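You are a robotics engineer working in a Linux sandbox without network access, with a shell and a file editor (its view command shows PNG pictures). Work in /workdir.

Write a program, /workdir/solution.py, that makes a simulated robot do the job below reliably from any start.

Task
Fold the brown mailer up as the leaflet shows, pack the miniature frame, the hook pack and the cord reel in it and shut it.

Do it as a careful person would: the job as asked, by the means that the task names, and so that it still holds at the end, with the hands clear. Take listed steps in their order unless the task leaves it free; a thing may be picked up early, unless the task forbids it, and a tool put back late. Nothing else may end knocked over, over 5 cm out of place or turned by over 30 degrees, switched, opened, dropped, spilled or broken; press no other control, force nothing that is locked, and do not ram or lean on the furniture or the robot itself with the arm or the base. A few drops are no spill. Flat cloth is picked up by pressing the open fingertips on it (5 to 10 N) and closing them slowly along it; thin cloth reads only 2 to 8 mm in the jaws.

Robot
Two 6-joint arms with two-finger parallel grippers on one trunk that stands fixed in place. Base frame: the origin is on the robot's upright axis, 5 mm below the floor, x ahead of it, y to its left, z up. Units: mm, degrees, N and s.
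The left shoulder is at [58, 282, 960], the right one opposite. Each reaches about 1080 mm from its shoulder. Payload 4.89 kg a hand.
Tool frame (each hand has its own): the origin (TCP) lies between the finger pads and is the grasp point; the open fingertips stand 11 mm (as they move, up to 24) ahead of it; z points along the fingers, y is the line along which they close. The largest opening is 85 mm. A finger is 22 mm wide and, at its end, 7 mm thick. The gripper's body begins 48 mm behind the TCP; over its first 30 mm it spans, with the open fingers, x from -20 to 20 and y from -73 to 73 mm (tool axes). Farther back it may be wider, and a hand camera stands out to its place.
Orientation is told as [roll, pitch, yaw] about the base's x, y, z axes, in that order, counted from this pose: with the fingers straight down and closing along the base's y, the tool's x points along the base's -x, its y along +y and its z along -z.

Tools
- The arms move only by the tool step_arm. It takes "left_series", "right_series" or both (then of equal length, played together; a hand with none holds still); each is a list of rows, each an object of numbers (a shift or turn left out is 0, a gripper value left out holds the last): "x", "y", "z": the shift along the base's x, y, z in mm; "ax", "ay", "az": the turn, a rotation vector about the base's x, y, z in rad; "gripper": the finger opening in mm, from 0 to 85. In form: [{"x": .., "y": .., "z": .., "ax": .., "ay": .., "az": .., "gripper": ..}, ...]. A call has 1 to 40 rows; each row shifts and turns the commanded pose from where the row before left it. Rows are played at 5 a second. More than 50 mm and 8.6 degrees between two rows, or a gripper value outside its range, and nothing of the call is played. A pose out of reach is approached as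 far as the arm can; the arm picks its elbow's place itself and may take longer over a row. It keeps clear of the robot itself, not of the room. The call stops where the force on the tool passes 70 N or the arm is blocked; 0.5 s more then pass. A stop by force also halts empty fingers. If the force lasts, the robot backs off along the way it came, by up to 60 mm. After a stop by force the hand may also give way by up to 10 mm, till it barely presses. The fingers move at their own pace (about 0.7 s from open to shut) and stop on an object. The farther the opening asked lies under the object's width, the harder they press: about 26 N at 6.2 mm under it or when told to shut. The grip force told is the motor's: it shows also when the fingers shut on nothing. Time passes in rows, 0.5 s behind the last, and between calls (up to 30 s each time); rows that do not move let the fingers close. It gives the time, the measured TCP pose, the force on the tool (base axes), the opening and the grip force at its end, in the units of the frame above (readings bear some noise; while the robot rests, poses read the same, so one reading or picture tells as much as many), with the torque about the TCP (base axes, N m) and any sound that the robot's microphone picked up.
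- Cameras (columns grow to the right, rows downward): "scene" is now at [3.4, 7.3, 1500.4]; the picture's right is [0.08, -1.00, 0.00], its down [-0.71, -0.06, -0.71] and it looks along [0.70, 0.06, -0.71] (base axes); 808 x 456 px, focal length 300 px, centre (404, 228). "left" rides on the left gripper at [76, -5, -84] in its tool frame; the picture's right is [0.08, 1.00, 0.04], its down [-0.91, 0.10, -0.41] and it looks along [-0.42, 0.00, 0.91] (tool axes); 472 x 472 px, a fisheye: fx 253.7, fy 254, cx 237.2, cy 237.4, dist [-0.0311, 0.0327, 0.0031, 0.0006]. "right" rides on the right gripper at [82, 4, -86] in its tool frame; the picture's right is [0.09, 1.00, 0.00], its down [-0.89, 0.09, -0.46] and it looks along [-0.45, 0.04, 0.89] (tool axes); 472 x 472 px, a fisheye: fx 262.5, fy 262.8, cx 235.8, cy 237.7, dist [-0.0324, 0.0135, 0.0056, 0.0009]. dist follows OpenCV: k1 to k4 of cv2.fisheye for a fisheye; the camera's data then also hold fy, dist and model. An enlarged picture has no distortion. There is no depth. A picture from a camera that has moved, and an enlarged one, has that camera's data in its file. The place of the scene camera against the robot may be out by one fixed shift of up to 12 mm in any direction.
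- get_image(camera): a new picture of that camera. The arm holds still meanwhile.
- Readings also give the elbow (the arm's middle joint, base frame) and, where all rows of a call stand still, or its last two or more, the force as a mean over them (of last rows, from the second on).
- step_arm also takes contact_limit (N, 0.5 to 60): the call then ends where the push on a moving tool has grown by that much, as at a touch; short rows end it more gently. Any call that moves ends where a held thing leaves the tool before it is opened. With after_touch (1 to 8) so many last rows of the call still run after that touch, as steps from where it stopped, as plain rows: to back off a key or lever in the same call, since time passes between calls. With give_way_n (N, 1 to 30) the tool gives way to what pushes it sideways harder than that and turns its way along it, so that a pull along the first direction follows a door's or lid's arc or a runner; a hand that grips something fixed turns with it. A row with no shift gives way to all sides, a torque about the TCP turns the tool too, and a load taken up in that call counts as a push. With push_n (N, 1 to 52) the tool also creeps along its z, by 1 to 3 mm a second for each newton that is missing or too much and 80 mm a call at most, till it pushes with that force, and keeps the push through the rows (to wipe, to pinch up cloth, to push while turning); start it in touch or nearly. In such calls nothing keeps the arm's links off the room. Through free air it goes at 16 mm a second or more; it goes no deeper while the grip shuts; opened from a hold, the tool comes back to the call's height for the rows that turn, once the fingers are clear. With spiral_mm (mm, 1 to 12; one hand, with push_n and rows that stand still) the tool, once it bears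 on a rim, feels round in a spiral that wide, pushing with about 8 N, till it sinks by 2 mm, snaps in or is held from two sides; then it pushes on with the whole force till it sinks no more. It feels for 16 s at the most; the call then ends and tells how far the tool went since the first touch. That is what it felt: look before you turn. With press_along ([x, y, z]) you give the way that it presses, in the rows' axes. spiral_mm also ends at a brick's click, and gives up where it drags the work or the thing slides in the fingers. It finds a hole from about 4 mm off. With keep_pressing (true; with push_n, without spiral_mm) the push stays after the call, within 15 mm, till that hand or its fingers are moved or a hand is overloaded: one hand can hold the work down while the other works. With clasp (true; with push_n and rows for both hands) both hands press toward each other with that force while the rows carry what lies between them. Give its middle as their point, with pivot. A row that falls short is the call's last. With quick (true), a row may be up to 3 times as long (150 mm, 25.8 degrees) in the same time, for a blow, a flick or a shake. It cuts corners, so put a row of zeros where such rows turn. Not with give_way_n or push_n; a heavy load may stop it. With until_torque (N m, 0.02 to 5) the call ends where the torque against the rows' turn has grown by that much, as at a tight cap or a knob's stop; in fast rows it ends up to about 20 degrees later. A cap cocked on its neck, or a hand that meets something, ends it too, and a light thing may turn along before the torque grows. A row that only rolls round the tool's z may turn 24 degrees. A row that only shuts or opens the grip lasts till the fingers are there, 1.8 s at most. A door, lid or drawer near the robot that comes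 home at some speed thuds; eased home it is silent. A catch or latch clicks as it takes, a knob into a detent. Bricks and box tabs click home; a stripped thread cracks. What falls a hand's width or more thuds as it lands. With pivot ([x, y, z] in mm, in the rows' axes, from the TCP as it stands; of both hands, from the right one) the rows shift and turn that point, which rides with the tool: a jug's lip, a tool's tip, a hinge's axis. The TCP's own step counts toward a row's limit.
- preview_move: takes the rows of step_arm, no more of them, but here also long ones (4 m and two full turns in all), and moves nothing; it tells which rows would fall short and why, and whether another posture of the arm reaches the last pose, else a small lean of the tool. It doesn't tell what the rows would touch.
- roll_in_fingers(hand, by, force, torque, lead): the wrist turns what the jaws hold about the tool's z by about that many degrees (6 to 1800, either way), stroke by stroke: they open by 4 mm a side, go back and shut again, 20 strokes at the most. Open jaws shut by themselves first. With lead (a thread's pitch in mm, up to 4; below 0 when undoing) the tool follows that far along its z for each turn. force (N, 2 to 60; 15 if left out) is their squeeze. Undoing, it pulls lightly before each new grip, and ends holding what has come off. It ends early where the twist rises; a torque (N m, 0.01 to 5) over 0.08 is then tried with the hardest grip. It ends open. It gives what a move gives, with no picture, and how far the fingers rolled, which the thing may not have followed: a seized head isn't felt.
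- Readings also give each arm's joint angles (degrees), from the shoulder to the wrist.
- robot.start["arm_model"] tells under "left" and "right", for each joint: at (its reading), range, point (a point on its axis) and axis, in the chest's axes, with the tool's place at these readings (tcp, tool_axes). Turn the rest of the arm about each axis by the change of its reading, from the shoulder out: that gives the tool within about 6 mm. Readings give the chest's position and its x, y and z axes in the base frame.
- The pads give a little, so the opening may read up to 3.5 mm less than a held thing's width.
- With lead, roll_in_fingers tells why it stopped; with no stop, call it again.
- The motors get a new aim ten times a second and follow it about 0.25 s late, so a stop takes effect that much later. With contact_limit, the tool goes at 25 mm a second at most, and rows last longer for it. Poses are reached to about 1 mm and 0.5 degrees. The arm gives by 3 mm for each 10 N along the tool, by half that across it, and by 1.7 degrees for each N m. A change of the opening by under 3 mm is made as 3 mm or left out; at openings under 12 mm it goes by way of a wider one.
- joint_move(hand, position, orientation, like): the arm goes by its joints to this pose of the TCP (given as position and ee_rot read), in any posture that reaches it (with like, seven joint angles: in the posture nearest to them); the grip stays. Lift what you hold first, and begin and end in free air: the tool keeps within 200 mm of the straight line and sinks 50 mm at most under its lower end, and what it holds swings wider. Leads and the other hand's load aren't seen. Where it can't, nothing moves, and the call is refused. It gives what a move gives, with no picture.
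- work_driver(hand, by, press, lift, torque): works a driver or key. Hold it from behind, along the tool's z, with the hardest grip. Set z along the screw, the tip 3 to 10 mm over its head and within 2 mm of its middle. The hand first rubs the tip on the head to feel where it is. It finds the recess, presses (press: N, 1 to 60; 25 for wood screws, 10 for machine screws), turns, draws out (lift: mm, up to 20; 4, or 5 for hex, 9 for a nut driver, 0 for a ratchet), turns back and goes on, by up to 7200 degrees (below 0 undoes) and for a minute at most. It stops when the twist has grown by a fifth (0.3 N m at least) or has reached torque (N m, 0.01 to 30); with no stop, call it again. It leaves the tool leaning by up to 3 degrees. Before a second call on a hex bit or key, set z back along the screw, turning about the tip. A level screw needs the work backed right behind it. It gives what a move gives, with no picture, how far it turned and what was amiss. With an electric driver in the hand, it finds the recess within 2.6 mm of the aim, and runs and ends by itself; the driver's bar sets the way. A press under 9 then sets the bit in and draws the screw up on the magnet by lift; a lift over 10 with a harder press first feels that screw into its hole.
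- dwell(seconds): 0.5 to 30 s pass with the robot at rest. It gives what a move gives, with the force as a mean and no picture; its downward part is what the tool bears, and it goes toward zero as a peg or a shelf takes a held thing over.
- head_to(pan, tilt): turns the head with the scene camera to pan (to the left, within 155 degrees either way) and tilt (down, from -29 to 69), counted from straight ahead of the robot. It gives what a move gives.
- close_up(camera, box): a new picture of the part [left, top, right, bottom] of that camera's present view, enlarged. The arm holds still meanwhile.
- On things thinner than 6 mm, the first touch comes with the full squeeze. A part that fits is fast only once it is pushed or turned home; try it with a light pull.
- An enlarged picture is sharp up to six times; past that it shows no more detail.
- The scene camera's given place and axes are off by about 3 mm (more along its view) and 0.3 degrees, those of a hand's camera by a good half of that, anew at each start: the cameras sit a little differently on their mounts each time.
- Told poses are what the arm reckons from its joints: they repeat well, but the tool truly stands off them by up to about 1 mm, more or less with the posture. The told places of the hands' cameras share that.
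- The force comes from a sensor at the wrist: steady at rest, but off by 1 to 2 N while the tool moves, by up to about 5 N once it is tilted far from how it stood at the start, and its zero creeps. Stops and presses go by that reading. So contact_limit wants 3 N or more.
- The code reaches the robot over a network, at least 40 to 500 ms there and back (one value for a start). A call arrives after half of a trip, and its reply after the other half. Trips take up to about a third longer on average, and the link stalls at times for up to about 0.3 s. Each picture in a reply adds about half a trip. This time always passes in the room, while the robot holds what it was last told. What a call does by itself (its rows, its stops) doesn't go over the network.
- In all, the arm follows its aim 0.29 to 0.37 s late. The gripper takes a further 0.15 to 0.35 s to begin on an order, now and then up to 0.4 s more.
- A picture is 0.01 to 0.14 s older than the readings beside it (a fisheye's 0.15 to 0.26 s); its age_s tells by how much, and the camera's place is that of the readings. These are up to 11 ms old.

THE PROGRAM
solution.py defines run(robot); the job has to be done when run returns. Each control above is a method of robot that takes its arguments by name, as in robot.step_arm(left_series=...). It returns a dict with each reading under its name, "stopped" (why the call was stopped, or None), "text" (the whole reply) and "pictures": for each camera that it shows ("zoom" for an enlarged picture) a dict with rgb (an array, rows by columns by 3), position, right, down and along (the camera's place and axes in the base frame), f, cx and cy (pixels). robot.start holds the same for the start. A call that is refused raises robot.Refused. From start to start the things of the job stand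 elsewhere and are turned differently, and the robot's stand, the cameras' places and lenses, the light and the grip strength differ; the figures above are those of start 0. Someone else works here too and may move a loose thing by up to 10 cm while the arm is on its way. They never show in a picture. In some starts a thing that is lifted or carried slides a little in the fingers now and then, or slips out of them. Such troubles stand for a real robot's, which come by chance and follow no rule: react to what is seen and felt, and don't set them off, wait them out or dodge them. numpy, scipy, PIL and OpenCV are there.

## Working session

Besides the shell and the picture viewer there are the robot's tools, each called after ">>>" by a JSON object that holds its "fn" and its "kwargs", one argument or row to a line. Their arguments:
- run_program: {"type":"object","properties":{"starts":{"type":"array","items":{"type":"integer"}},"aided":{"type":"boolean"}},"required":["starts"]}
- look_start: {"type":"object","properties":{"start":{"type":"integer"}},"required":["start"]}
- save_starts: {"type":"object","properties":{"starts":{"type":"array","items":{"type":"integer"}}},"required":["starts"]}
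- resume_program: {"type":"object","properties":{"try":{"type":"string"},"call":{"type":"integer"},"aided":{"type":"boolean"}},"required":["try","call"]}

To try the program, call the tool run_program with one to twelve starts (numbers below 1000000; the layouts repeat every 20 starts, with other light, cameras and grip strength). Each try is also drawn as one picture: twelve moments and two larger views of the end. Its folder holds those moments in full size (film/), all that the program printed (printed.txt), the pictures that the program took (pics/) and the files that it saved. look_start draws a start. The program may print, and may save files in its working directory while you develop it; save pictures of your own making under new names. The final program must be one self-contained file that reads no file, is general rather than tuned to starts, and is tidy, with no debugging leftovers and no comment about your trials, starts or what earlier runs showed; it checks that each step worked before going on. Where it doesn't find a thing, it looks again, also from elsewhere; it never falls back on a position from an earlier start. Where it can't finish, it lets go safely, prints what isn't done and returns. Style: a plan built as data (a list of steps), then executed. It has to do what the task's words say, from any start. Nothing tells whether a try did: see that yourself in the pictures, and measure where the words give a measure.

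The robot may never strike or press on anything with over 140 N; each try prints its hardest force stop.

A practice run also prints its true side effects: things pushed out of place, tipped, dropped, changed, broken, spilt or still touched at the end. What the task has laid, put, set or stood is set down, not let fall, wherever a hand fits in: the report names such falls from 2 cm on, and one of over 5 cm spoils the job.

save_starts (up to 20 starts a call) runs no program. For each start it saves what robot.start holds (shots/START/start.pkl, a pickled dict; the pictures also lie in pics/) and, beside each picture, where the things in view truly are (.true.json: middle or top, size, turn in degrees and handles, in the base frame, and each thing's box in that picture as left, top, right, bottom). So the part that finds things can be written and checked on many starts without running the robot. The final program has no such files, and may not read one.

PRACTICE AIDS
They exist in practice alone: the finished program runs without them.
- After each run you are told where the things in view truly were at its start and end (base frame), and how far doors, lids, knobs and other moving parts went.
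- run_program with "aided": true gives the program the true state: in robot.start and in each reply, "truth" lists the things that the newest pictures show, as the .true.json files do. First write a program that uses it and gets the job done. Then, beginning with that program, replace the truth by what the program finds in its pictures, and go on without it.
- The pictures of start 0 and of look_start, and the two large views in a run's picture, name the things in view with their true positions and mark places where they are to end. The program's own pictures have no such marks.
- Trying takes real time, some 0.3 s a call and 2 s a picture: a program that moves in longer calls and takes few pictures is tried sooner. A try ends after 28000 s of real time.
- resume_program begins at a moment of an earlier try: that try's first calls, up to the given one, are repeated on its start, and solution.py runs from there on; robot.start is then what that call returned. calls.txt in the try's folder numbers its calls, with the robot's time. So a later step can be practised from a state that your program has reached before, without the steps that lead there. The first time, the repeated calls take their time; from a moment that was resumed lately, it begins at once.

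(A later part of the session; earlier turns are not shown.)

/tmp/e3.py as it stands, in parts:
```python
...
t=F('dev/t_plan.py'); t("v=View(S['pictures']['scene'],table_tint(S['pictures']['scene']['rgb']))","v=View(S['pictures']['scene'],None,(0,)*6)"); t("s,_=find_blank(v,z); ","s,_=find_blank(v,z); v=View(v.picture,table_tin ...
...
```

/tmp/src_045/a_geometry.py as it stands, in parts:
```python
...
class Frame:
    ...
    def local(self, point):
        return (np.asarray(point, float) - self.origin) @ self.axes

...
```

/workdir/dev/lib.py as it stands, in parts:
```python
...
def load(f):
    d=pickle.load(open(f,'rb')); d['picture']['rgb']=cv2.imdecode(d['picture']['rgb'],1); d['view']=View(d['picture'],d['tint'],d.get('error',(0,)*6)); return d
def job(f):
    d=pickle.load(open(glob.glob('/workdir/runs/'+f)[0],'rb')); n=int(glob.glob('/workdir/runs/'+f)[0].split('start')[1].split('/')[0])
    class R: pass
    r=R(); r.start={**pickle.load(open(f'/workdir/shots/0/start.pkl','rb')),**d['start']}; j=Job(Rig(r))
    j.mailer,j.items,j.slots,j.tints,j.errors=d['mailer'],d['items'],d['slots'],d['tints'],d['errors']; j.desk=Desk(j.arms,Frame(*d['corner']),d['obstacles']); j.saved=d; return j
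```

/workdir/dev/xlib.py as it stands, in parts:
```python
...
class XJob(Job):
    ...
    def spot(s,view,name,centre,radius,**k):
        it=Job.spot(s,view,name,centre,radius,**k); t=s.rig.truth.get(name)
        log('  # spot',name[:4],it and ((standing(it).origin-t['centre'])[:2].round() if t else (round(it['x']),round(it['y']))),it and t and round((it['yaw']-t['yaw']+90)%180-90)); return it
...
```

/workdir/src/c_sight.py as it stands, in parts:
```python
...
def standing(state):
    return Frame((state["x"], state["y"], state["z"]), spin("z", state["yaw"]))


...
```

```bash
cd /workdir && cat src/e_reach.py src/f_plan.py
```

```text
def off_line(points, start, end):
    along = end - start
    share = np.clip(((points - start) * along).sum(-1) / (along * along).sum(-1), 0, 1)
    return np.linalg.norm(points - start - share[:, None] * along, axis=-1)


class Arm:
    """An arm in its elbow-up posture, to judge poses before they are tried."""
    UPPER, FORE, OFFSET, HAND = 425.0, 392.0, 134.0, 242.0

    def __init__(self, start, hand):
        self.base = vec(*start["chest position"]) + start["arm_model"][hand]["point"][0]
        self.side = np.sign(self.base[1])

    def heading(self, wrists):
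        x, y, _ = (wrists - self.base).T
        return np.degrees(np.arctan2(y, x) + self.side * np.arcsin(self.OFFSET / np.maximum(np.hypot(x, y), self.OFFSET)))

    def bearing(self, pose):
        """The camera's bearing, counted so that it does not jump within the wrist's range."""
        heading = self.heading(tcp_of(pose) - self.HAND * pose.axes[:, 2])
        return heading + (np.degrees(np.arctan2(pose.axes[1, 0], pose.axes[0, 0])) - heading) % 360

    def turning(self, start, goal):
        """Poses up to the goal that turn the wrist the way round in which it meets no end stop."""
        first, last = self.bearing(start), self.bearing(goal)
        return [Pose(start.tip + share * (goal.tip - start.tip), tool_axes(first + share * (last - first)), goal.grip)
                for share in (0.25, 0.5, 0.75) if abs(last - first) > 120] + [goal]

    def room(self, tcp, axes, grip):
        """The least margins to the arm's limits in mm, and balls (place, radius) that hold the arm and, last, the hand."""
        x, y, z = axes.transpose(2, 0, 1)
        up, wrist = vec(0, 0, 1), tcp - self.HAND * z
        heading = self.heading(wrist)
        ahead = np.c_[cos(heading), sin(heading), 0 * heading]
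        inward = self.side * np.cross(ahead, up)
        link = self.side * np.cross(inward, z)
        bend = np.linalg.norm(link, axis=1).clip(1e-6, 1)
        link /= bend[:, None]
        knuckle = wrist - 100 * link
        end = knuckle - 127 * inward
        out, high = ((end - self.base) * ahead).sum(1), end[:, 2] - self.base[2]
        span = np.hypot(out, high)
        rise = np.arctan2(high, out) + np.arccos(np.clip((self.UPPER ** 2 + span ** 2 - self.FORE ** 2) / (2 * self.UPPER * span), -1, 1))
        shoulder = self.base + 138 * inward
        elbow = shoulder + self.UPPER * (np.cos(rise)[:, None] * ahead + np.sin(rise)[:, None] * up)
        balls = [(shoulder + share * (elbow - shoulder), 62) for share in (0.4, 0.6, 0.8, 1)]
        balls += [(end + share * (elbow - 131 * inward - end), 48) for share in (0.8, 0.6, 0.4, 0.2, 0)]
        balls += [(end - 22 * inward, 48), (knuckle - 18 * link, 48), (wrist - 18 * z, 48)]
        balls += [((end + knuckle) / 2, 45), (knuckle, 48), (wrist, 48), (tcp - 170 * z, 45)]
        balls += [(tcp - 100 * z, 45), (tcp - 100 * z + 84 * x, 28), (tcp - 85 * z - 38 * x, 20)]
        balls += [(tcp + along * z + side * (grip[:, None] / 2 + out) * y, radius)
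                  for side in (-1, 1) for along, out, radius in ((-45, 24, 20), (8, 4, 14))]
        balls = np.stack([np.c_[place, np.full(len(tcp), radius)] for place, radius in balls], 1)
        bench = np.hypot(np.maximum(balls[..., 0] - 170, 0), np.maximum(balls[..., 2] - 797, 0)) - balls[..., 3]
        margins = (self.UPPER + self.FORE - 7 - span, span - 125, bench - 15,
                   3 * (172 - np.degrees(np.arccos(np.clip(-(x * link).sum(1), -1, 1)))), 3 * (np.degrees(np.arcsin(bend)) - 15),
                   off_line(knuckle - 10 * link, shoulder, elbow) - 130,
                   off_line(knuckle - 10 * link, shoulder + 20 * inward, shoulder - 100 * inward) - 140,
                   off_line(end, self.base + 20 * up, self.base - 150 * up) - 145)
        return [margin.min() for margin in margins], balls


def between(start, goal):
    """Poses along a straight move, close enough together to judge it by."""
    turn = Rotation.from_matrix(goal.axes @ start.axes.T).as_rotvec()
    count = 1 + int(max(np.linalg.norm(goal.tip - start.tip) / 50, np.linalg.norm(turn) / 0.25))
    return [Pose(start.tip + share * (goal.tip - start.tip), cv2.Rodrigues(share * turn)[0] @ start.axes, goal.grip)
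            for share in np.arange(1, count + 1) / count]


def track(poses):
    return np.array([tcp_of(pose) for pose in poses]), np.array([pose.axes for pose in poses]), np.array([pose.grip for pose in poses])


def risk(margins):
    """Grows quickly as any of the margins, in mm, shrinks to nothing."""
    return np.exp(-np.maximum(margins, -300) / 15).sum()


class Rehearsal(Folder):
    """Goes through moves in the mailer's own frame without the robot, noting where both hands get to."""

    def __init__(self, steps):
        super().__init__(None)
        self.rig, self.moments, self.clicks = self, [], 0
        self.aim = {hand: Pose(None, None, OPEN) for hand in HANDS}
        self.aim = {hand: self.rest_pose(hand) for hand in HANDS}
        for step in steps:
            self.change_hold(step.hold)
            self.perform(step)
        self.tracks = {hand: track([moment[hand] for moment in self.moments]) for hand in HANDS}

    def placed(self, frame):
        return {hand: (frame.point(tcp), frame.axes @ axes, grip) for hand, (tcp, axes, grip) in self.tracks.items()}

    def move(self, paths, **options):
        for hand, path in paths.items():
            for goal in [path] if isinstance(path, Pose) else path:
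                self.moments += [{**self.aim, hand: pose} for pose in between(self.aim[hand], goal)]
                self.aim[hand] = goal

    def pose(self, hand, grip):
        return self.aim[hand]

    def width(self, hand):
        return OPEN

    def feel(self, hand, direction, force, distance):
        return force

    def expect(self, condition, complaint):
        pass


def filled(faces, rings):
    """Points all over the faces."""
    return np.vstack([face.mean(0) + share * (face - face.mean(0)) for face in faces for share in np.linspace(0, 1, rings)])


class Desk:
    """The table top, the big things that stand on it and the two arms."""
    CELL, BORDER, CELLS = 10.0, vec(400, 400, 0), (150, 115, 75)
    HAND_BALLS = 7

    def __init__(self, arms, corner, obstacles):
        self.arms, self.corner, self.obstacles = arms, corner, obstacles
        free = np.ones(self.CELLS, bool)
        free[self.cells(filled(obstacles, 30))] = False
        self.gaps = self.CELL * distance_transform_edt(free)

    def cells(self, points):
        cells = ((self.corner.local(points) + self.BORDER) / self.CELL).round().astype(int)
        return tuple(np.moveaxis(cells.clip(0, np.subtract(self.CELLS, 1)), -1, 0))

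    def gap(self, points):
        return self.gaps[self.cells(points)]

    def inside(self, points):
        """How far the points all lie within the table's edges."""
        return self.corner.local(points)[..., :2].min()

    def margins(self, tracks, mailer=None):
        """The margins that both hands' tracks leave to the arms' limits, each other, the room and a tree of points."""
        margins, arms = [], []
        for hand in HANDS:
            limits, balls = self.arms[hand].room(*tracks[hand])
            margins += limits + [(self.gap(balls[..., :3]) - balls[..., 3]).min() - 10]
            if mailer:
                gaps = mailer.query(balls[..., :3], distance_upper_bound=200)[0] - balls[..., 3]
                margins += [gaps[:, :-self.HAND_BALLS].min() - 25, 2.5 * gaps.min()]
            arms.append(balls[:, :-self.HAND_BALLS])
        left, right = arms[0][:, :, None], arms[1][:, None]
        return margins + [(np.linalg.norm((left - right)[..., :3], axis=-1) - (left + right)[..., 3]).min()]


SURVEY = Step("survey the table and plan the work", None, None, "survey", ())


def back_steps(hand):
    hold = Hold("press_floor_front", OTHER[hand])
    return [Step("lift the back wall", hold, hand, "raise_back", (), {"back": 55, "lid": 12}, least={"back": 30}),
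            Step("set the back wall upright", hold, hand, "set_back", (),
                 {"back": 88, "lid": -18, "left back ear": -37, "right back ear": -37}, least={"back": 74})]


def front_steps(hand, camera):
    hold = Hold("press_floor_side", OTHER[hand])
    return [Step("fold the front wall up", hold, hand, "raise_front", (camera,), {"front": 78}, {"front": 15})]


def ear_steps(hand, place):
    hold = Hold("pinch_front", OTHER[hand], (place,))
    return [Step(f"fold the {ear} in", hold, hand, "fold_ear", (end,), {ear: 94}, {ear: miss}, look=look)
            for ear, end, miss, look in ((f"{hand} front ear", -1, 0, 380), (f"{hand} back ear", 1, -37, REST_CAMERA))]


def side_steps(hand, place):
    hold = Hold("pinch_front", OTHER[hand], (place,))
    walls = [f"{hand} {wall}" for wall in ("outer", "top", "inner")]
    return [Step(f"fold the {hand} outer wall up", hold, hand, "raise_side", (), {walls[0]: 50}, {walls[0]: 0}),
            Step(f"lock the {hand} inner wall", hold, hand, "roll_side", (), dict.fromkeys(walls + ["back"], 90), dict.fromkeys(walls, 52))]


def tray_steps(hand, place):
    square = Step("square the back wall", Hold("pinch_front", OTHER[hand], (place,)), hand, "square_back", (), {"back": 90}, least={"back": 80})
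    return ear_steps(OTHER[hand], place) + ear_steps(hand, place) + [square] + side_steps(hand, place) + side_steps(OTHER[hand], place)


def packing_steps():
    return [Step(f"pack the {name}", None, None, "pack", (name,)) for name in ITEMS]


def lid_steps(hand):
    hold = Hold("press_side", OTHER[hand])
    wings = [Step(f"fold the {side} wing in", Hold("pinch_lid", OTHER[side]), side, "fold_wing", (),
                  {f"{side} wing": 95}, {f"{side} wing": 0}) for side in (hand, OTHER[hand])]
    return wings + [Step("fold the tuck in", hold, hand, "fold_tuck", (), {"tuck": 62, "lid": -31}, {"tuck": 0}),
                    Step("shut the lid", hold, hand, "shut_lid", (), {"lid": 90, "tuck": 90}, {"lid": 30, "tuck": 55}, {"lid": 75})]


class Planner:
    """Chooses the places for the mailer and the working hands that leave the moves the most room."""

    def __init__(self, desk, items):
        self.desk = desk
        self.items = cKDTree(np.vstack([np.empty((0, 3))] + [filled(item_shape(*item), 4) for item in items.items()]))

    def cost(self, tracks):
        fingers = np.vstack([tcp + axes @ (0, side, 12) for tcp, axes, _ in tracks.values() for side in (-42, 0, 42)])
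        return risk(self.desk.margins(tracks)) + risk([self.items.query(fingers, distance_upper_bound=80)[0].min() - 15]) / 4

    def best_way(self, rehearsals, frame):
        return min((self.cost(rehearsal.placed(frame)), way) for way, rehearsal in rehearsals.items())

    def brushing(self, frames, outline):
        """The risk that the card pushes something as it slides through these frames."""
        points = np.vstack([frame.point(outline) for frame in frames])
        return risk([3 * self.desk.gap(points).min()]) / 2 + risk([self.items.query(points, distance_upper_bound=80)[0].min()]) / 4

    def stances(self, frames):
        def cost(stances):
            poses = [pushers(frames, stances, 4, height) for height in (0, 100)]
            tips = [pose.tip for hand in HANDS for pose in poses[0][hand]]
            return (risk(self.desk.margins({hand: track(poses[0][hand] + poses[1][hand]) for hand in HANDS}))
                    + risk(4 * (self.items.query(tips)[0] - 14)) + sum(abs(lean) + abs(x - 172) + y for (x, y), lean in stances) / 400)
        return min(product(product(((153, 54), (172, 54), (192, 54), (102, 209)), (0, 12, 24)), repeat=2), key=cost)

    def walls(self, start):
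        """The steps for the two walls, and their place: the front wall is lifted from below, so it has to jut over the table's edge."""
        rehearsals = ({hand: Rehearsal(back_steps(hand)) for hand in HANDS},
                      {way: Rehearsal(front_steps(*way)) for way in product(HANDS, (180, 360))})
        outline, options = np.vstack(mailer_shape(HOME))[::3], []
        for distance, turn in product(range(0, 240, 10), range(-40, 41, 5)):
            frames = [along_arc(start, share * distance, share * turn) for share in (0.35, 0.7, 1)]
            jut = -self.desk.corner.local(frames[-1].point([(side, -HALF_Y - WALL, 0) for side in (-37, 37)]))[:, 1].max()
            if distance >= 3.4 * abs(turn) and jut > 22 and (self.desk.inside(frames[-1].origin) > 45 or not distance):
                (back, back_hand), (front, front_way) = (self.best_way(rehearsal, frames[-1]) for rehearsal in rehearsals)
                options.append((back + front + self.brushing(frames, outline) + distance / 1500, distance, turn, back_hand, front_way))
        if not options:
            raise Trouble("the mailer cannot be slid to the table's edge")
        _, distance, turn, back_hand, front_way = min(options)
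        place = along_arc(start, distance, turn)
        slide = Step("slide the mailer to the table's edge", None, None, "shove", (distance, turn, self.stances([start, place])))
        return [slide] * (distance > 0) + back_steps(back_hand) + front_steps(*front_way), place

    def box(self, start):
        """The steps that follow, at the best place near this one."""
        corner = self.desk.corner
        rehearsals = {hand: Rehearsal(tray_steps("left", HOME) + lid_steps(hand)) for hand in HANDS}
        outline, options = np.vstack(mailer_shape({**HOME, "front": 90, "back": 90}))[::3], []
        for along, deep, turn in product(range(-170, 81, 28), range(85, 190, 22), range(-50, 41, 10)):
            frame = corner.moved((corner.local(start.origin)[0] + along, deep, 0), turn)
            if self.desk.inside(frame.point(PANELS[0].outline)) > 20:
                shift, swing = start.local(frame.origin), (place_of(frame)["yaw"] - place_of(start)["yaw"] + 180) % 360 - 180
                detour = (self.brushing([start.moved(share * shift, share * swing) for share in (0.35, 0.7, 1)], outline)
                          + max(0, 210 - corner.local(frame.origin)[0]) / 400 + np.linalg.norm(shift) / 1500 + abs(swing) / 1000)
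                cost, hand = self.best_way(rehearsals, frame)
                options.append((cost + detour, hand, place_of(frame)))
        _, hand, place = min(options, key=lambda option: option[0])
        return tray_steps("left", place) + packing_steps() + lid_steps(hand) + [Step("take the hands away", None, None, "gather", ())]


def make_plan(desk, mailer, items, done):
    """The list of the steps that are still to do, for a mailer that lies at this place."""
    planner = Planner(desk, items)
    steps, place = ([], standing(mailer)) if mailer.get("front") else planner.walls(standing(mailer))
    return [step for step in steps + planner.box(place) if step.goal not in done or step.action == "shove"]
```

```bash
cd /workdir && cat src/g_job.py; cat dev/xlib.py
```

```text
TRIES = 3
DESK_HEIGHT = 745.0
LOOK_BACK, SQUEEZE = 90.0, 9.0
COST = itemgetter(0)
NO_SHIFT = np.inf, None, None, None
POSE_STEPS = dict(x=4, y=4, yaw=2)

# How an item is taken: the hand, the camera's bearing from the item's length, the lean toward the camera,
# the lane: past the open lid's left (-1) or right (1), or over it (0), and how high it is carried there.
Grasp = namedtuple("Grasp", "hand turn lean lane lift")


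def grip_on(name, item, turn, lean):
    """The pose that grips an item across its width or, at a turn of about 90 degrees, its length."""
    span = item["length" if abs(sin(turn)) > 0.7 and not ITEMS[name].round else "width"]
    return standing(item).pose((0, 0, 4 + 10 * abs(sin(lean))), tool_axes(turn, lean, turn), span - SQUEEZE)


class Job(Folder):
    """Looks, packs, and carries the steps out with their checks."""

    def __init__(self, rig):
        super().__init__(rig)
        self.arms = {hand: Arm(rig.robot.start, hand) for hand in HANDS}
        self.errors = {camera: (0,) * 6 for camera in ("scene", *HANDS)}
        self.tints, self.items, self.slots, self.desk = {}, {}, {}, None

    def views(self, *cameras):
        """New views, taken once the arms have come to rest."""
        self.rig.call("dwell", seconds=0.5)
        return [self.seen_by(camera, self.rig.call("get_image", camera=camera)["pictures"][camera]) for camera in cameras]

    def seen_by(self, camera, picture):
        return View(picture, self.tints.get(camera), self.errors[camera])

    def balanced(self, camera, view):
        """Learns how a camera shows the table's colour from a view of the flat blank, and judges that view anew."""
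        self.tints[camera] = table_tint(view, self.mailer)
        return self.seen_by(camera, view.picture)

    def close_view(self, overview):
        """The scene camera's enlarged picture of the table round the mailer."""
        corners = overview.pixels(standing(self.mailer).point([(400 * cos(angle), 130 + 330 * sin(angle), 0) for angle in range(0, 360, 30)]))
        box = np.clip([corners.min(0), corners.max(0)], 0, overview.rgb.shape[1::-1]).astype(int).ravel().tolist()
        return self.seen_by("scene", self.rig.call("close_up", camera="scene", box=box)["pictures"]["zoom"])

    def park_pose(self, hand):
        arm = self.arms[hand]
        return Pose(arm.base + (320, -40 * arm.side, 110), tool_axes(180), self.rig.aim[hand].grip)

    def gather(self, *working):
        """Brings the working hands to the mailer and the others out of the way."""
        self.go_both({hand: self.rest_pose(hand) if hand in working else self.park_pose(hand) for hand in HANDS})

    def overviews(self):
        """The scene camera's view as it is, then with the head turned other ways."""
        yield from self.views("scene")
        for pan, tilt in ((0, 55), (-30, 50), (30, 50), (0, 45)):
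            self.rig.call("head_to", pan=pan, tilt=tilt)
            yield from self.views("scene")

    def look_down(self, camera):
        """Both hands' views of the blank, with their cameras at that bearing."""
        middle = standing(self.mailer).point((0, 0, 190))
        self.go_both({hand: Pose(middle + (0, side, 0), tool_axes(camera), OPEN) for hand, side in zip(HANDS, (130, -130))})
        return self.views(*HANDS)

    def feel_table(self):
        above = self.own("left").pose((10, 0, CARD + 9), tool_axes(290))
        self.go_both({"left": raised(above, 100), "right": self.rest_pose("right")})
        self.go("left", above)
        self.press("left", 5, settle=10)
        self.mailer["z"] = self.rig.aim["left"].tip[2] - CARD
        self.lift_off("left")

    def survey(self):
        """Finds the blank, the table's height and edges, the cameras' errors, the items and what else stands by."""
        self.gather()
        for overview in self.overviews():
            self.mailer, match = find_blank(overview, DESK_HEIGHT)
            if match > 0.8:
                break
        else:
            raise Trouble("the flat mailer is nowhere to be seen")
        overview = self.balanced("scene", overview)
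        close = self.close_view(overview)
        self.mailer, _ = fit_mailer([*map(self.balanced, HANDS, self.look_down(180))], self.mailer, dict(x=16, y=16, z=8, yaw=4), 4)
        self.feel_table()
        left, right = zip(*(self.look_down(camera) for camera in (110, 180, 250)))
        self.mailer, _ = fit_mailer(left + right, self.mailer, POSE_STEPS, 2)
        if fit_mailer([overview], self.mailer, {}, 0)[1] < 0.85:
            raise Trouble("the mailer has been moved")
        self.mailer, self.errors = fit_cameras(dict(left=[*left], right=[*right], scene=[overview, close]), self.mailer)
        corner = find_corner(overview, self.mailer)
        self.desk = Desk(self.arms, corner, find_obstacles(overview, corner))
        spotted = {name: self.spot(close, name, standing(self.mailer).point((0, 130, 0)), 420) for name in ITEMS}
        self.items = {name: item for name, item in spotted.items() if item}
        self.gather(*HANDS)

    def locate(self, guesses=()):
        """Fits the mailer's place, its back wall and its lid to new pictures from both hands, and returns these."""
        views = self.views(*HANDS)
        creases = dict(lid=8) if self.mailer.get("left inner") else dict(lid=8, back=8)
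        moved = [dict(x=self.mailer["x"] + x, y=self.mailer["y"] + y) for x, y in product(range(-90, 91, 45), repeat=2)]
        rough, match = fit_mailer(views, self.mailer, dict(x=16, y=16, yaw=8, **creases), 3, [*guesses, *moved])
        self.expect(match > 0.5, "the mailer does not show in the pictures")
        self.mailer = fit_edges(views, card_layers, mailer_shape, rough, {**POSE_STEPS, **creases})
        return views

    def recheck(self, leeway=20, guesses=()):
        known = standing(self.mailer).point(PANELS[0].outline)
        views = self.locate(guesses)
        if np.linalg.norm(known - standing(self.mailer).point(PANELS[0].outline), axis=1).max() > leeway:
            raise Displaced("the mailer is not where it should be")
        return views

    def spot(self, view, name, centre, radius, coloured=True):
        """The item's state if it shows within that radius, else None. Glare may leave only its shape to go by."""
        marks = np.arange(-radius - 60, radius + 61, 2.5)
        clear = table_top(view, self.desk.corner) * (1 - view.cover(self.desk.obstacles))
        item, likeness = spot_item(view, name, grid_on(Frame((*centre[:2], self.mailer["z"]), np.eye(3)), marks, marks), clear, coloured)
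        return dict(fit_item(view, name, item, self.mailer, clear), likeness=likeness) if likeness > 0.12 else None

    def seek(self, name):
        """Looks for an item with the scene camera and from above with each hand, and takes the best likeness."""
        self.gather()
        views = [self.close_view(*self.views("scene"))]
        for hand in HANDS:
            self.gather(hand)
            lookouts = [[self.rest_pose(hand), self.own(hand).pose((140, deep, 270), tool_axes(290))] for deep in (170, 100, 30)]
            self.go(hand, min(lookouts, key=lambda way: max(self.danger(hand, way, None), 0.2)))
            views += self.views(hand)
            self.gather(hand)
        seen = [self.spot(view, name, standing(self.mailer).point((0, 130, 0)), 450) for view in views]
        self.expect(any(seen), f"the {name} is nowhere to be seen")
        return max(filter(None, seen), key=itemgetter("likeness"))

    def packed(self, name):
        """Whether new pictures show the item in the box."""
        seen = [self.spot(view, name, standing(self.mailer).origin, 70) for view in self.locate()]
        return any((abs(standing(self.mailer).local(standing(item).origin)[:2]) < (70, 45)).all() for item in seen if item)

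    def slot(self, name, item):
        """Where an item is set down: the frame in the middle, the others to its right, the farther off one behind."""
        if name == "miniature frame":
            return vec(-6, 4)
        if not self.slots:
            far = max(("hook pack", "cord reel"), key=lambda other: self.items.get(other, item)["x"])
            self.slots = {other: other == far for other in ITEMS}
        length = item["width" if ITEMS[name].round else "length"]
        return vec(45.5 - item["width"] / 2, 50 - length / 2 if self.slots[name] else length / 2 - 45)

    def way_out(self, hand, pose):
        """Poses that lead an empty hand back along its fingers and, higher than the lid, to its rest."""
        clear, above = backed(pose, 150), raised(self.rest_pose(hand), 70)._replace(grip=pose.grip)
        high = raised(clear, above.tip[2] - clear.tip[2])
        return [clear, high] + self.arms[hand].turning(high, above) + [raised(above, -70)]

    def route(self, name, item, grasp):
        """The poses that carry an item from the grip on the table to the one in the box."""
        box, (hand, turn, lean, side, lift) = standing(self.mailer), grasp
        grip, camera = grip_on(name, item, turn, lean), 270 if lean > 0 else 90
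        (x, y, height), (across, deep) = box.local(grip.tip), self.slot(name, item)
        if side:
            away = [(x, y, 40), (side * max(side * x, 190), min(y, 210), lift), (side * 210, min(y, 0), lift)]
            home = [(side * 175, -15, lift), (side * 140, -10, 68)]
        else:
            away = [(x, y, 40), box.local(backed(grip, 150).tip), (*box.local(backed(grip, 150).tip)[:2], lift)]
            home = [(across, -25, lift)]
        away = [grip._replace(tip=box.point(vec(0, 0, height) + tip)) for tip in away]
        home = [box.pose(vec(0, 0, height) + tip, tool_axes(camera, lean, camera), grip.grip)
                for tip in home + [(across, -8, 68), (across, deep, 48), (across, deep, CARD)]]
        return [grip] + away + self.arms[hand].turning(away[-1], home[0]) + home[1:]

    def danger(self, hand, poses, mailer):
        """The risk of one hand's move through the poses, near a tree of the mailer's points."""
        tracks = {hand: track([pose for leg in zip(poses, poses[1:]) for pose in between(*leg)]),
                  OTHER[hand]: track([self.park_pose(OTHER[hand])])}
        return risk(self.desk.margins(tracks, mailer))

    def surroundings(self, name):
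        """Trees of the open lid's points, and of the whole mailer's together with the other items'."""
        mailer = filled(mailer_shape(self.mailer), 5)
        others = [face for other, state in self.items.items() if other != name for face in item_shape(other, state)]
        return cKDTree(mailer[mailer[:, 2] > self.mailer["z"] + 75]), cKDTree(np.vstack([mailer, *others]))

    def crowding(self, grip, others):
        """The risk that the open fingers meet something beside an item."""
        fingers = np.array([grip.tip + side * (grip.grip / 2 + 16) * grip.axes[:, 1] for side in (-1, 1)])
        return risk([3 * min(others.query(fingers)[0].min(), self.desk.gap(fingers).min()) - 30])

    def choose_grasp(self, name, item):
        """The least risk that a route into the box runs, and its grasp."""
        mailer, others = self.surroundings(name)

        def cost(grasp):
            route = self.route(name, item, grasp)
            wall = self.slot(name, item)[1] + HALF_Y - (11 + 47 * abs(sin(grasp.lean))) / cos(grasp.lean)
            overhang = max(0, 20 - self.desk.inside([pose.tip for pose in route]))
            return (self.danger(grasp.hand, self.way_out(grasp.hand, route[0])[::-1] + route, mailer)
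                    + self.crowding(route[0], others) + risk([8 * wall]) + abs(grasp.lean) / 200 + overhang / 200 + (grasp.lift - 40) / 200)
        x, y, _ = standing(self.mailer).local(standing(item).origin)
        lanes = [*product((-1, 1) if y > 170 else (np.sign(x),), (40, 100)), (0, 245)]
        holds = product(HANDS, range(0, 360, 45 if ITEMS[name].round else 180), (8, 15, 22, 30, -12, -22, -32))
        return min((cost(grasp), grasp) for grasp in (Grasp(*hold, *lane) for hold, lane in product(holds, lanes)))

    def choose_shift(self, name, item):
        """The least risk of first setting an item nearer and taking it from there; the hand and its two poses."""
        mailer, others = self.surroundings(name)
        grips, options = [], [NO_SHIFT]
        for hand, turn, askew, lean in product(HANDS, range(0, 360, 90), (0, -20, 20), (15, 32, -15, -30, -42, -54)):
            grip = grip_on(name, item, turn + askew, lean)
            if grip.grip < 60:
                cost = self.danger(hand, self.way_out(hand, grip)[::-1] + [grip], mailer) + self.crowding(grip, others)
                grips.append((cost + abs(lean) / 300 + abs(askew) / 100, hand, grip))
        for toward, distance, turn in product(range(90, 271, 30), (70, 140), (0,) if ITEMS[name].round else (0, -40, 40)):
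            shift = distance * vec(cos(toward), sin(toward), 0)
            trail = standing(item).point((0, 0, 10)) + np.outer((0.4, 0.7, 1), shift)
            if min(others.query(trail)[0].min(), self.desk.gap(trail).min(), self.desk.inside(trail)) < item["length"] / 2 + 10:
                continue
            ways = []
            for cost, hand, first in sorted(grips, key=COST)[:3]:
                last = Pose(first.tip + shift, spin("z", turn) @ first.axes, first.grip)
                cost += self.danger(hand, [first, last] + self.way_out(hand, last), mailer) + self.crowding(last, others)
                ways.append((cost, hand, first, last))
            cost, *way = min(ways, key=COST)
            if cost < min(6, *map(COST, options)):
                after, _ = self.choose_grasp(name, {**item, "x": trail[-1, 0], "y": trail[-1, 1], "yaw": item["yaw"] + turn})
                options.append((cost + min(after, 1 + after / 3), *way))
        return min(options, key=COST)

    def approach(self, name, hand, pose):
        """Brings a hand near its pose at an item and looks again; tells whether the item lies about as it was thought to."""
        known = self.items.pop(name)
        self.gather(hand)
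        self.locate()
        pose = pose._replace(grip=OPEN)
        self.go(hand, self.way_out(hand, pose)[::-1] + [backed(pose, LOOK_BACK)])
        view, = self.views(hand)
        item = self.spot(view, name, pose.tip, 130) or self.spot(view, name, pose.tip, 25, coloured=False)
        self.expect(item, f"the {name} is not where it was seen")
        turn = 0 if ITEMS[name].round else (item["yaw"] - known["yaw"] + 90) % 180 - 90
        self.items[name] = {**item, "yaw": known["yaw"] + turn}
        unmoved = np.linalg.norm(standing(item).origin - standing(known).origin) < 20 and abs(turn) < 15
        if not unmoved:
            self.go(hand, self.way_out(hand, pose))
        return unmoved

    def take(self, name, hand, grip, play=0):
        """Closes the jaws on an item, with some play if it may lie askew between them; returns how wide it is."""
        span = grip.grip + SQUEEZE
        wide = grip._replace(grip=min(span + 18 + play, OPEN))
        self.go(hand, backed(wide, 32))
        self.expect(not self.go(hand, wide, contact_limit=8), f"the fingers met something on their way round the {name}")
        self.go(hand, grip, settle=3)
        self.expect_width(hand, span - 7, span + 6 + play)
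        return self.rig.width(hand) + 1

    def set_nearer(self, name, hand, first, last):
        known = standing(self.items[name])
        if not self.approach(name, hand, first):
            return
        item = self.items.pop(name)
        first = standing(item).pose(known.local(first.tip), known.axes.T @ first.axes, first.grip)
        free = last._replace(grip=min(self.take(name, hand, first, 10) + 16, OPEN))
        self.go(hand, [raised(first, 5), raised(last, 5), last], step=12, holding=True)
        self.go(hand, [free] * 4 + self.way_out(hand, free))
        self.items[name] = {**item, **place_of(Frame(last.tip, last.axes @ first.axes.T @ standing(item).axes))}

    def reach_for(self, name):
        """Brings a hand before an item and returns its grasp; an item that lies awkwardly is first set nearer."""
        for _ in range(6):
            cost, grasp = self.choose_grasp(name, self.items[name])
            shift_cost, *shift = self.choose_shift(name, self.items[name]) if cost > 0.9 else NO_SHIFT
            if shift_cost < cost:
                self.set_nearer(name, *shift)
            elif cost > 3:
                break
            elif self.approach(name, grasp.hand, self.route(name, self.items[name], grasp)[0]):
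                return grasp
        del self.items[name]
        raise Trouble(f"the {name} cannot be reached without knocking something")

    def pack(self, name):
        if name not in self.items:
            self.gather(*HANDS)
            if self.packed(name):
                return
            self.items[name] = self.seek(name)
        grasp = self.reach_for(name)
        hand, item = grasp.hand, self.items.pop(name)
        grip = self.route(name, item, grasp)[0]
        item["width"] = self.take(name, hand, grip)
        *way, down = (pose._replace(grip=grip.grip) for pose in self.route(name, item, grasp)[1:])
        self.go(hand, way[:-1], step=25, holding=True)
        self.expect_width(hand, item["width"] - 4, item["width"] + 4)
        self.set_down(hand, way[-1], down)
        self.go(hand, raised(self.rig.aim[hand], 26), step=10)
        if name == "miniature frame":
            self.push_aside(hand, down, item["width"])
        self.go(hand, [raised(self.rig.aim[hand], 40), backed(down._replace(grip=self.rig.aim[hand].grip), 120)])
        self.go(hand, self.arms[hand].turning(self.rig.aim[hand], self.rest_pose(hand)))
        self.expect(self.packed(name), f"the {name} is not seen in the box")

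    def set_down(self, hand, inside, down):
        """Lowers what is held till it bears on the floor, going round a wall that it meets, and lets go."""
        if self.go(hand, [inside, raised(down, 24)], step=10, holding=True, contact_limit=6):
            down = down._replace(tip=standing(self.mailer).point(standing(self.mailer).local(down.tip) * (1, 0, 1)))
            self.go(hand, [raised(self.rig.aim[hand], 10), raised(down, 68)], holding=True)
        self.go(hand, raised(down, -1), step=2, contact_limit=4)
        free = self.rig.aim[hand]._replace(grip=self.rig.width(hand) + 7)
        self.go(hand, shifted(free, 1.5 * standing(self.mailer).axes[:, 0]), settle=3)

    def push_aside(self, hand, down, width):
        """Slides what was set down in the middle toward the left wall, where open jaws would not fit."""
        box = standing(self.mailer)
        beside = shifted(down._replace(grip=0), (width / 2 + 14) * box.axes[:, 0])
        pushed = shifted(beside, (width - 56.5 - box.local(beside.tip)[0]) * box.axes[:, 0])
        self.go(hand, raised(beside, 28), settle=3)
        self.go(hand, [beside, pushed, shifted(pushed, 6 * box.axes[:, 0])], step=6)

    def shows_done(self, step):
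        """Whether new pictures show the step's folds."""
        self.go(step.hand, self.rest_pose(step.hand, step.look))
        views = self.recheck(guesses=[{crease: angle} for crease in step.least for angle in range(-30, 91, 15)])
        return (all(self.mailer[crease] >= angle for crease, angle in step.least.items())
                and evidence(views, {**self.mailer, **{crease: step.leaves[crease] for crease in step.miss}}, {**self.mailer, **step.miss}) > -0.08)

    def retreat(self, hand):
        """Takes a hand off whatever it touches; an item that it still holds is set down first."""
        self.rig.aim[hand] = pose = self.rig.pose(hand)
        if self.held and hand == self.held.hand:
            self.release(self.held)
        elif min(np.linalg.norm(pose.tip - idle.tip) for idle in (self.rest_pose(hand), self.park_pose(hand))) > 40:
            if not self.held and pose.grip > 20 and self.rig.state[hand + "_finger_force"] > 8:
                self.rig.move({hand: raised(pose, self.mailer["z"] + 3 - pose.tip[2])}, step=4, contact_limit=5)
            self.rig.move({hand: self.rig.aim[hand]._replace(grip=min(pose.grip + 14, OPEN))}, settle=3)
            self.go(hand, self.way_out(hand, backed(self.rig.aim[hand], -90)), step=25)

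    def withdraw(self):
        """Takes both hands off the work, the holding one last."""
        for hand in sorted(HANDS, key=lambda hand: bool(self.held) and hand == self.held.hand):
            try:
                self.retreat(hand)
            except (Trouble, self.rig.robot.Refused) as trouble:
                print(f"Taking the {hand} hand off: {trouble}")

    def carry_out(self, step, again):
        """Does one step and checks it. At another try, a fold that proves to be done is left alone."""
        if self.change_hold(step.hold) and step.hold:
            self.recheck()
        before = {crease: self.mailer.get(crease, 0) for crease in step.miss if not step.least}
        try:
            if not step.hand:
                getattr(self, step.action)(*step.arguments)
            elif not (again and step.least and self.shows_done(step)):
                self.perform(step)
                self.expect(self.shows_done(step), "the pictures do not show the fold")
        except Trouble:
            self.mailer.update(before)
            raise


def run(robot):
    job = Job(Rig(robot))
    plan, done, failures, outdated = [SURVEY], [], [], True
    while plan and failures.count(plan[0].goal) < TRIES:
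        try:
            if outdated and done:
                plan, outdated = make_plan(job.desk, job.mailer, job.items, done), False
            job.carry_out(plan[0], plan[0].goal in failures)
            done.append(plan[0].goal)
            plan = plan if outdated else plan[1:]
        except (Trouble, robot.Refused) as trouble:
            print(f"Trying to {plan[0].goal}: {trouble}")
            failures.append(plan[0].goal)
            outdated |= isinstance(trouble, Displaced)
            job.withdraw()
    if plan:
        print("The mailer is not finished. Not done: " + ", ".join(step.goal for step in plan) + ".")

import pickle,inspect,time
LOG=open('log.txt','w')
def log(*a):
    print(*a,file=LOG); LOG.flush()
SHORT={'front wall':'F','back wall':'B','lid':'lid','tuck flap':'tuck','left front ear':'eLF','right front ear':'eRF','left back ear':'eLB','right back ear':'eRB','left outer wall':'oL','right outer wall':'oR','left wall top':'tL','right wall top':'tR','left inner wall':'iL','right inner wall':'iR','left lid wing':'wL','right lid wing':'wR'}
MINE={k:k.replace(' wall','').replace(' flap','').replace('lid wing','wing') for k in SHORT}
class X(Rig):
    def __init__(s,robot):
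        Rig.__init__(s,robot); s.shown={}
        for h in HANDS:
            if s.state[h+'_finger_force']>5 or s.aim[h].grip<1.5: s.aim[h]=s.pose(h,0.)
        s.truth={t['name']:t for t in robot.start.get('truth') or []}; s.F=Frame((0,0,0),np.eye(3))
        if s.truth: s.true_frame()
    def true_frame(s):
        m=s.truth['brown mailer']; o=np.array(m['centre'],float); o[2]=getattr(s,'z',None) or m['foot_top_z'][0]; s.z=o[2]; s.F=Frame(o,spin('z',m['yaw'])); return s.F
    def true_state(s):
        F=s.true_frame(); return dict(place_of(F),z=s.z,**{v:s.truth['brown mailer '+k]['now'] for k,v in MINE.items() if 'brown mailer '+k in s.truth})
    def call(s,control,**a):
        r=Rig.call(s,control,**a)
        t={t['name']:t for t in r.get('truth') or []}; s.truth.update(t)
        ang=''
        for k,v in SHORT.items():
            q=t.get('brown mailer '+k)
            if q and abs(q['now']-s.shown.get(v,0))>1.9: s.shown[v]=q['now']; ang+=f" {v}={q['now']:.0f}"
        f=lambda v:' '.join(f'{a:.0f}' for a in v); ms=''
        for k in('brown mailer',*ITEMS,'mailer leaflet'):
            m=t.get(k)
            if m and 'yaw' in m:
                now=np.r_[m['centre'],m['yaw']*1.1,m.get('tilt',0)*.8]
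                if k in s.shown and abs(now-s.shown[k]).max()>1.5: s.shown[k]=now; ms+=f" {k.split()[-1]}({f(s.F.local(m['centre']))} y{m['yaw']-place_of(s.F)['yaw']:.0f} t{m.get('tilt')})"
                s.shown.setdefault(k,now)
        extra=[l[:150] for l in r['text'].split('\n') if not l.startswith(('left_','right_','time_s','chest','head pan','left joints','right joints','taken')) and 'times; it' not in l and 'so far' not in l]
        hs=''.join(f" {h[0].upper()}({f(s.F.local(s.pose(h).tip))}|{f(s.force(h)@s.F.axes)}|{s.width(h):.0f})" for h in HANDS if h+'_series' in a)
        tag=next(fr.function for fr in inspect.stack(0)[1:] if fr.function not in('move','go','press','go_both'))
        if control=='step_arm' or ang or ms: log(f"[{s.robot._n-1}] {tag}{hs}{ang}{ms} {extra or ''}".replace('-0 ','0 ').replace('-0|','0|'))
        return r
_evidence=evidence
def evidence(*a):
    e=_evidence(*a); log(f'  # ev {e:.2f}'); return e
class XJob(Job):
    def seen_by(s,camera,picture):
        v=Job.seen_by(s,camera,picture); s.keep(v,camera); return v
    def keep(s,v,camera):
        p=dict(v.picture); p['rgb']=cv2.imencode('.png',v.rgb)[1]
        pickle.dump(dict(picture=p,error=s.errors[camera],tint=s.tints.get(camera,s.tints.get('scene')),truth=s.rig.truth,mailer=dict(s.mailer),goal=getattr(s,'goal',''),why=[fr.function for fr in inspect.stack(0)[2:8]],poses={h:tuple(s.rig.pose(h)) for h in HANDS}),open(f'v{s.rig.robot._n-1:03d}_{camera}.pkl','wb'))
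    def report(s,tag,creases=()):
        if not s.rig.truth: s.rig.F=standing(s.mailer); log('  #',tag,{k:round(s.mailer[k],1) for k in('x','y','yaw',*creases)}); return
        t=s.rig.true_state(); e=standing(t).local(standing(s.mailer).origin)
        log('  #',tag,'err',e.round(1),round(s.mailer['yaw']-t['yaw'],1),' '.join(f"{c} {s.mailer.get(c,0):.0f}/{t.get(c,999):.0f}" for c in creases))
        if USE_TRUTH and (abs(e[:2]).max()>USE_TRUTH or any(abs(s.mailer.get(c,0)-t.get(c,s.mailer.get(c,0)))>6 for c in creases)):
            log('  # corrected'); s.mailer.update({k:t[k] for k in(*creases,*(('x','y','yaw') if abs(e[:2]).max()>USE_TRUTH else ())) if k in t})
    def locate(s,*a):
        v=Job.locate(s,*a); s.report('locate',('back','lid')); return v
    def spot(s,view,name,centre,radius,**k):
        it=Job.spot(s,view,name,centre,radius,**k); t=s.rig.truth.get(name)
        log('  # spot',name[:4],it and ((standing(it).origin-t['centre'])[:2].round() if t else (round(it['x']),round(it['y']))),it and t and round((it['yaw']-t['yaw']+90)%180-90)); return it
    def choose_grasp(s,name,item):
        g=Job.choose_grasp(s,name,item)
        if inspect.stack(0)[1].function!='choose_shift': log('  # grasp',round(g[0],1),*g[1])
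        return g
    def choose_shift(s,name,item):
        g=Job.choose_shift(s,name,item); log('  # shift',round(g[0],1),g[1],g[1] and (round(np.degrees(np.arccos(-g[2].axes[2,2]))),(g[3].tip-g[2].tip)[:2].round().tolist())); return g
    def approach(s,name,*a):
        g=Job.approach(s,name,*a); it=s.items[name]; t=s.rig.truth.get(name)
        if t: log('  # size',round(it['length']-t['size'][0]),round(it['width']-t['size'][1]))
        return g
    def carry_out(s,step,again):
        s.goal=step.goal; n=s.rig.robot._n-1; log('==',step.goal,step.hand,'call',n,'t',round(s.rig.state['time_s']))
        if s.desk and step in PLAN: pickle.dump(dict(mailer=s.mailer,items=s.items,slots=s.slots,tints=s.tints,held=s.held and tuple(s.held),aim={h:tuple(p) for h,p in s.rig.aim.items()},z=getattr(s.rig,'z',None),errors=s.errors,obstacles=[np.float32(f) for f in s.desk.obstacles],corner=(s.desk.corner.origin,s.desk.corner.axes),
            plan=[(*q[:1],q.hold and tuple(q.hold),*q[2:]) for q in PLAN[PLAN.index(step):]],start={k:s.rig.robot.start[k] for k in('arm_model','chest position')},truth=s.rig.truth),open(f'job{n:03d}.pkl','wb'))
        if STOP and STOP in step.goal: raise StopIteration
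        Job.carry_out(s,step,again)
    def survey(j):
        if not RESUME: Job.survey(j); return j.report('survey')
        d=SAVED; x=j.rig
        x.z=d['z']; x.truth={**d['truth'],**x.truth} if x.truth else {}; j.mailer,j.items,j.slots,j.tints=d['mailer'],d['items'],d['slots'],d['tints']; j.held=d['held'] and Hold(*d['held']); x.aim={h:Pose(*p) for h,p in d['aim'].items()}
        x.F=standing(j.mailer); x.z=x.z or j.mailer['z']; x.truth and x.true_frame()
        j.desk=Desk(j.arms,Frame(*d['corner']),d['obstacles']); j.errors=d['errors']
PLAN=[]; _make_plan=make_plan; _run=run
def make_plan(desk,mailer,items,done):
    t1=time.time()
    if RESUME and not PLAN: PLAN[:]=fresh([Step(q[0],q[1] and Hold(*q[1]),*q[2:]) for q in SAVED['plan']]); done+=[q.goal for q in ALL() if q.goal not in [p.goal for p in PLAN]]; return PLAN[:]
    PLAN[:]=_make_plan(desk,mailer,items,done); pl=[q.hold.arguments[0] for q in PLAN if q.hold and q.hold.arguments][:1]
    log('plan',round(time.time()-t1),[(q.hand or '')[:1]+str(q.arguments or '') for q in PLAN if q.action in('shove','raise_back','raise_front','shut_lid')],[(desk.corner.local(standing({**p,'z':0}).origin)[:2].round().tolist(),round(p['yaw'])) for p in pl]); return PLAN[:]
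def run(robot):
    global SAVED
    t0=time.time()
    if RESUME: SAVED=pickle.loads(__import__('zlib').decompress(RESUME)); robot.start.update(robot.dwell(seconds=0.5)); robot.start.update(SAVED['start'])
    j=XJob(X(robot))
    try: type(_run)(_run.__code__,{**globals(),'Job':lambda r:j,'Rig':lambda r:None})(robot)
    except StopIteration: pass
    log('real',round(time.time()-t0))
    if j.rig.truth:
        t=j.rig.true_state(); log('END',{SHORT[k]:round(t[v]) for k,v in MINE.items() if v in t},[(standing(t).local(j.rig.truth[k]['centre']).round().tolist(),j.rig.truth[k].get('tilt')) for k in ITEMS])
def ALL(): return back_steps('left')+front_steps('left',180)+tray_steps('left',None)+packing_steps()+lid_steps('left')
def fresh(plan):
    P={q.goal:q for q in ALL()}
    return [P.get(q.goal,q)._replace(hold=q.hold,hand=q.hand,arguments=q.arguments) for q in plan]
```

```bash
cd /workdir && cat dev/lib.py; cat dev/t_items.py; ls dev; ls runs | tail -30; df -h /workdir | tail -1
```

```text
import sys,glob,pickle,json,time,os
for f in sorted(glob.glob('/workdir/src/[a-g]_*.py')): exec(compile(open(f).read(),f,'exec'))
def truth(n): return {t['name']:t for f in glob.glob(f'/workdir/shots/{n}/pics/*.true.json') for t in json.load(open(f))['things']}
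def load(f):
    d=pickle.load(open(f,'rb')); d['picture']['rgb']=cv2.imdecode(d['picture']['rgb'],1); d['view']=View(d['picture'],d['tint'],d.get('error',(0,)*6)); return d
def job(f):
    d=pickle.load(open(glob.glob('/workdir/runs/'+f)[0],'rb')); n=int(glob.glob('/workdir/runs/'+f)[0].split('start')[1].split('/')[0])
    class R: pass
    r=R(); r.start={**pickle.load(open(f'/workdir/shots/0/start.pkl','rb')),**d['start']}; j=Job(Rig(r))
    j.mailer,j.items,j.slots,j.tints,j.errors=d['mailer'],d['items'],d['slots'],d['tints'],d['errors']; j.desk=Desk(j.arms,Frame(*d['corner']),d['obstacles']); j.saved=d; return j
from lib import *
j=Job(None); out=[]
for f in sorted(glob.glob('/workdir/runs/04*/v*.pkl')):
    d=pickle.load(open(f,'rb'))
    if 'approach' not in d['why'] or 'locate' in d['why']: continue
    d=load(f); k=d['goal'][9:]; t=d['truth'][k]; v=d['view']; j.mailer=d['mailer']; j.desk=namedtuple('D','corner')(Frame(*pickle.load(open(glob.glob(os.path.dirname(f)+'/job*.pkl')[0],'rb'))['corner'])); t0=time.time()
    a=j.spot(v,k,t['centre'],130); b=j.spot(v,k,np.add(t['centre'],(8,-8,0)),25,coloured=False); it=a or b
    out.append(f"{k[0]}{'' if a else '!'}{'' if b else '?'} {standing(it).local(t['centre'])[:2].round().astype(int).tolist()} {0 if k[0]=='c' else round((it['yaw']-t['yaw']+90)%180-90)} {it['length']-t['size'][0]:.0f} {it['width']-t['size'][1]:.0f}")
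print('; '.join(o for o in out if o[0]!='h'),time.time()-t0)
arm.py
b.sh
d_folds_old.py
e1.py
e_back2.py
e_front.py
e_full.py
e_shut.py
ed.py
geom.py
kin.py
l.sh
leaf.png
lib.py
m.png
m.py
ortho.png
orthos.py
ov.py
ov2.py
p.sh
p2.py
place.py
s.sh
scenes0.png
scenes1.png
t_arc.py
t_c12.py
t_col.py
t_conf.py
t_find.py
t_item.py
t_items.py
t_lay.py
t_loc.py
t_moved.py
t_obs.py
t_plan.py
t_tint.py
t_top.py
tables.pkl
v.py
xlib.py
041_start2
041_start3
041_start4
041_start7
042_start40
042_start42
042_start43
042_start44
042_start45
042_start47
042_start53
042_start54
044_start40
044_start42
044_start43
044_start45
044_start46
044_start47
044_start49
044_start55
045_start41
045_start47
045_start48
045_start49
045_start51
045_start52
045_start56
045_start57
045_start58
045_start59
/dev/vda        252G  4.1G   78G   5% /
```

```bash
cd /workdir && cat > dev/t_items.py <<'E'
from lib import *
# t_items.py RUNPREFIX: re-run spot() on saved approach views
out=[]
for r in sorted(glob.glob(f'/workdir/runs/{sys.argv[1]}*')):
    js=sorted(glob.glob(r+'/job*.pkl'))
    if not js: continue
    j=job(js[0].split('/runs/')[1])
    for f in sorted(glob.glob(r+'/v*.pkl')):
        d=pickle.load(open(f,'rb'))
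        if 'approach' not in d['why'] or 'locate' in d['why']: continue
        d=load(f); k=d['goal'][9:]; t=d['truth'][k]; v=d['view']; j.mailer=d['mailer']
        a=j.spot(v,k,t['centre'],130); b=j.spot(v,k,np.add(t['centre'],(8,-8,0)),25,coloured=False); it=a or b
        if not it: out.append(f"{r[-2:]}{k[0]} NONE"); continue
        out.append(f"{r[-2:]}{k[0]}{'' if a else '!'}{'' if b else '?'} {standing(it).local(t['centre'])[:2].round().astype(int).tolist()} {0 if k[0]=='c' else round((it['yaw']-t['yaw']+90)%180-90)} L{it['likeness']:.2f}")
print('; '.join(out))
E
cd dev && timeout 500 python3 t_items.py 045
```

```text
41m [-1, -1] 0 L0.53; 47m [4, 1] 0 L0.62; 47h! [-2, 3] 2 L0.82; 47h [-1, 0] 0 L0.96; 47h! [-2, 0] -8 L0.97; 47c [0, 0] 0 L0.99; 48m! [6, 0] -2 L0.62; 48h [1, -1] -1 L0.56; 48c [-1, 1] 0 L0.92; 49m [0, -1] 0 L0.71; 49h! [-4, -1] -2 L0.81; 49c [0, 1] 0 L0.91; 51m! [-3, 1] -5 L0.76; 51h [-2, -1] 0 L0.46; 51c [-2, 1] 0 L0.92; 52m! [-5, 0] -3 L0.86; 52h [0, 1] 0 L0.99; 52c! [0, -14] 0 L0.13; 52c [1, -1] 0 L0.99; 56m [-2, 1] 0 L0.74; 56m [-1, -1] 0 L0.71; 56m [-3, 1] 0 L0.76; 56h [0, -1] 0 L0.20; 56c [1, 1] 0 L0.96; 57m [-1, -1] 0 L0.94; 57h [-1, 0] 0 L0.52; 57c [0, 0] 0 L0.95; 58m [1, 1] 0 L0.91; 58h [-1, 0] 0 L0.90; 58c [-1, -1] 0 L0.95
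```

```bash
cd /workdir && for r in 47 48 49 51 52; do echo "== $r"; grep -E "# spot|== pack|# grasp|# shift" runs/045_start$r/log.txt | cut -c1-60 | tr '\n' ';' | sed 's/  # //g'; echo; done
```

```text
== 47
spot mini [3. 1.] 0;spot hook [5. 0.] 1;spot cord [ 3. -1.] 44;== pack the miniature frame None call 278 t 535;grasp 0.1 left 0 8 -1.0 40;spot mini [ 4. -0.] 0;spot mini [ 6. -5.] -1;spot mini [5. 6.] 0;== pack the hook pack None call 304 t 582;grasp 4.1 right 0 8 -1 100;shift 3.5 left (15, [-121.0, 70.0]);spot hook None None;spot hook [ 2. -1.] 0;grasp 0.9 left 0 8 -1 100;shift 0.7 left (15, [-70.0, 121.0]);spot hook [-0.  1.] 0;grasp 0.6 left 0 8 -1 40;spot hook None None;spot hook [ 1. -1.] 0;spot hook [ 5. -3.] -2;spot hook [6. 4.] 1;== pack the cord reel None call 344 t 671;grasp 0.8 right 315 8 1 100;spot cord [ 0. -0.] 44;spot cord None None;spot cord [2. 3.] -15;
== 48
spot mini [1. 1.] 0;spot hook [ 2. -3.] 0;spot cord [ 2. -2.] 57;== pack the miniature frame None call 294 t 646;grasp 1.4 right 180 22 -1.0 100;shift 2.9 right (30, [0.0, -70.0]);spot mini [0. 1.] 0;spot mini [ -79. -122.] 11;spot mini [4. 4.] 0;== pack the hook pack None call 321 t 711;grasp 0.2 right 0 8 1 40;spot hook [ 1. -0.] 0;spot hook None None;spot hook [2. 3.] 1;== pack the cord reel None call 341 t 748;grasp 0.2 right 180 15 1 40;spot cord [ 1. -1.] 57;spot cord None None;spot cord [3. 2.] 45;
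== 49
spot mini [-1.  2.] 0;spot hook [ 3. -1.] -1;spot cord [ 5. -1.] 24;== pack the miniature frame None call 272 t 525;grasp 0.1 left 180 15 -1.0 40;spot mini [3. 3.] 1;spot mini [ 4. -4.] 1;spot mini [4. 4.] 0;== pack the hook pack None call 298 t 573;grasp 0.8 right 180 15 1 100;spot hook [-1. -0.] 0;spot hook None None;spot hook [2. 3.] -2;== pack the cord reel None call 318 t 613;grasp 1.0 right 135 15 -1 40;shift 5.1 right (30, [-61.0, -35.0]);spot cord [ 1. -1.] 24;spot cord None None;spot cord [3. 4.] -31;
== 51
spot mini [ 5. -1.] 0;spot hook [-1.  2.] -1;spot cord [ 5. -0.] 48;== pack the miniature frame None call 279 t 548;grasp 1.6 left 0 8 1 100;shift 1.8 left (15, [-35.0, 61.0]);spot mini [-1. -3.] 0;spot mini [ 5. -4.] 0;spot mini [ 8. 11.] 1;== pack the hook pack None call 306 t 615;grasp 0.1 left 180 8 -1.0 40;spot hook [1. 2.] 0;spot hook None None;spot hook None None;== pack the hook pack None call 326 t 647;spot hook None None;spot hook [ 2. 17.] -90;== pack the cord reel None call 330 t 651;grasp 0.8 left 135 15 -1 100;spot cord [ 2. -1.] 48;spot cord [ 5. -4.] -2;spot cord None None;
== 52
spot mini [-0.  1.] 0;spot hook [2. 1.] -2;spot cord [ 2. -0.] 32;== pack the miniature frame None call 276 t 557;grasp 0.1 left 0 8 -1.0 40;spot mini [-0. -1.] 0;spot mini [ 6. -2.] 0;spot mini [5. 8.] -2;== pack the hook pack None call 302 t 613;grasp 0.9 left 180 8 -1 40;spot hook [0. 1.] 0;spot hook [ 7. -2.] -3;spot hook [6. 4.] -3;== pack the cord reel None call 322 t 654;grasp 9.9 left 90 22 -1 40;shift 1.8 left (32, [-70.0, 121.0]);spot cord [ 1. -3.] 32;grasp 0.2 left 225 -12 -1 40;spot cord [-1.  1.] 32;spot cord [ 4. -4.] 53;spot cord None None;
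```

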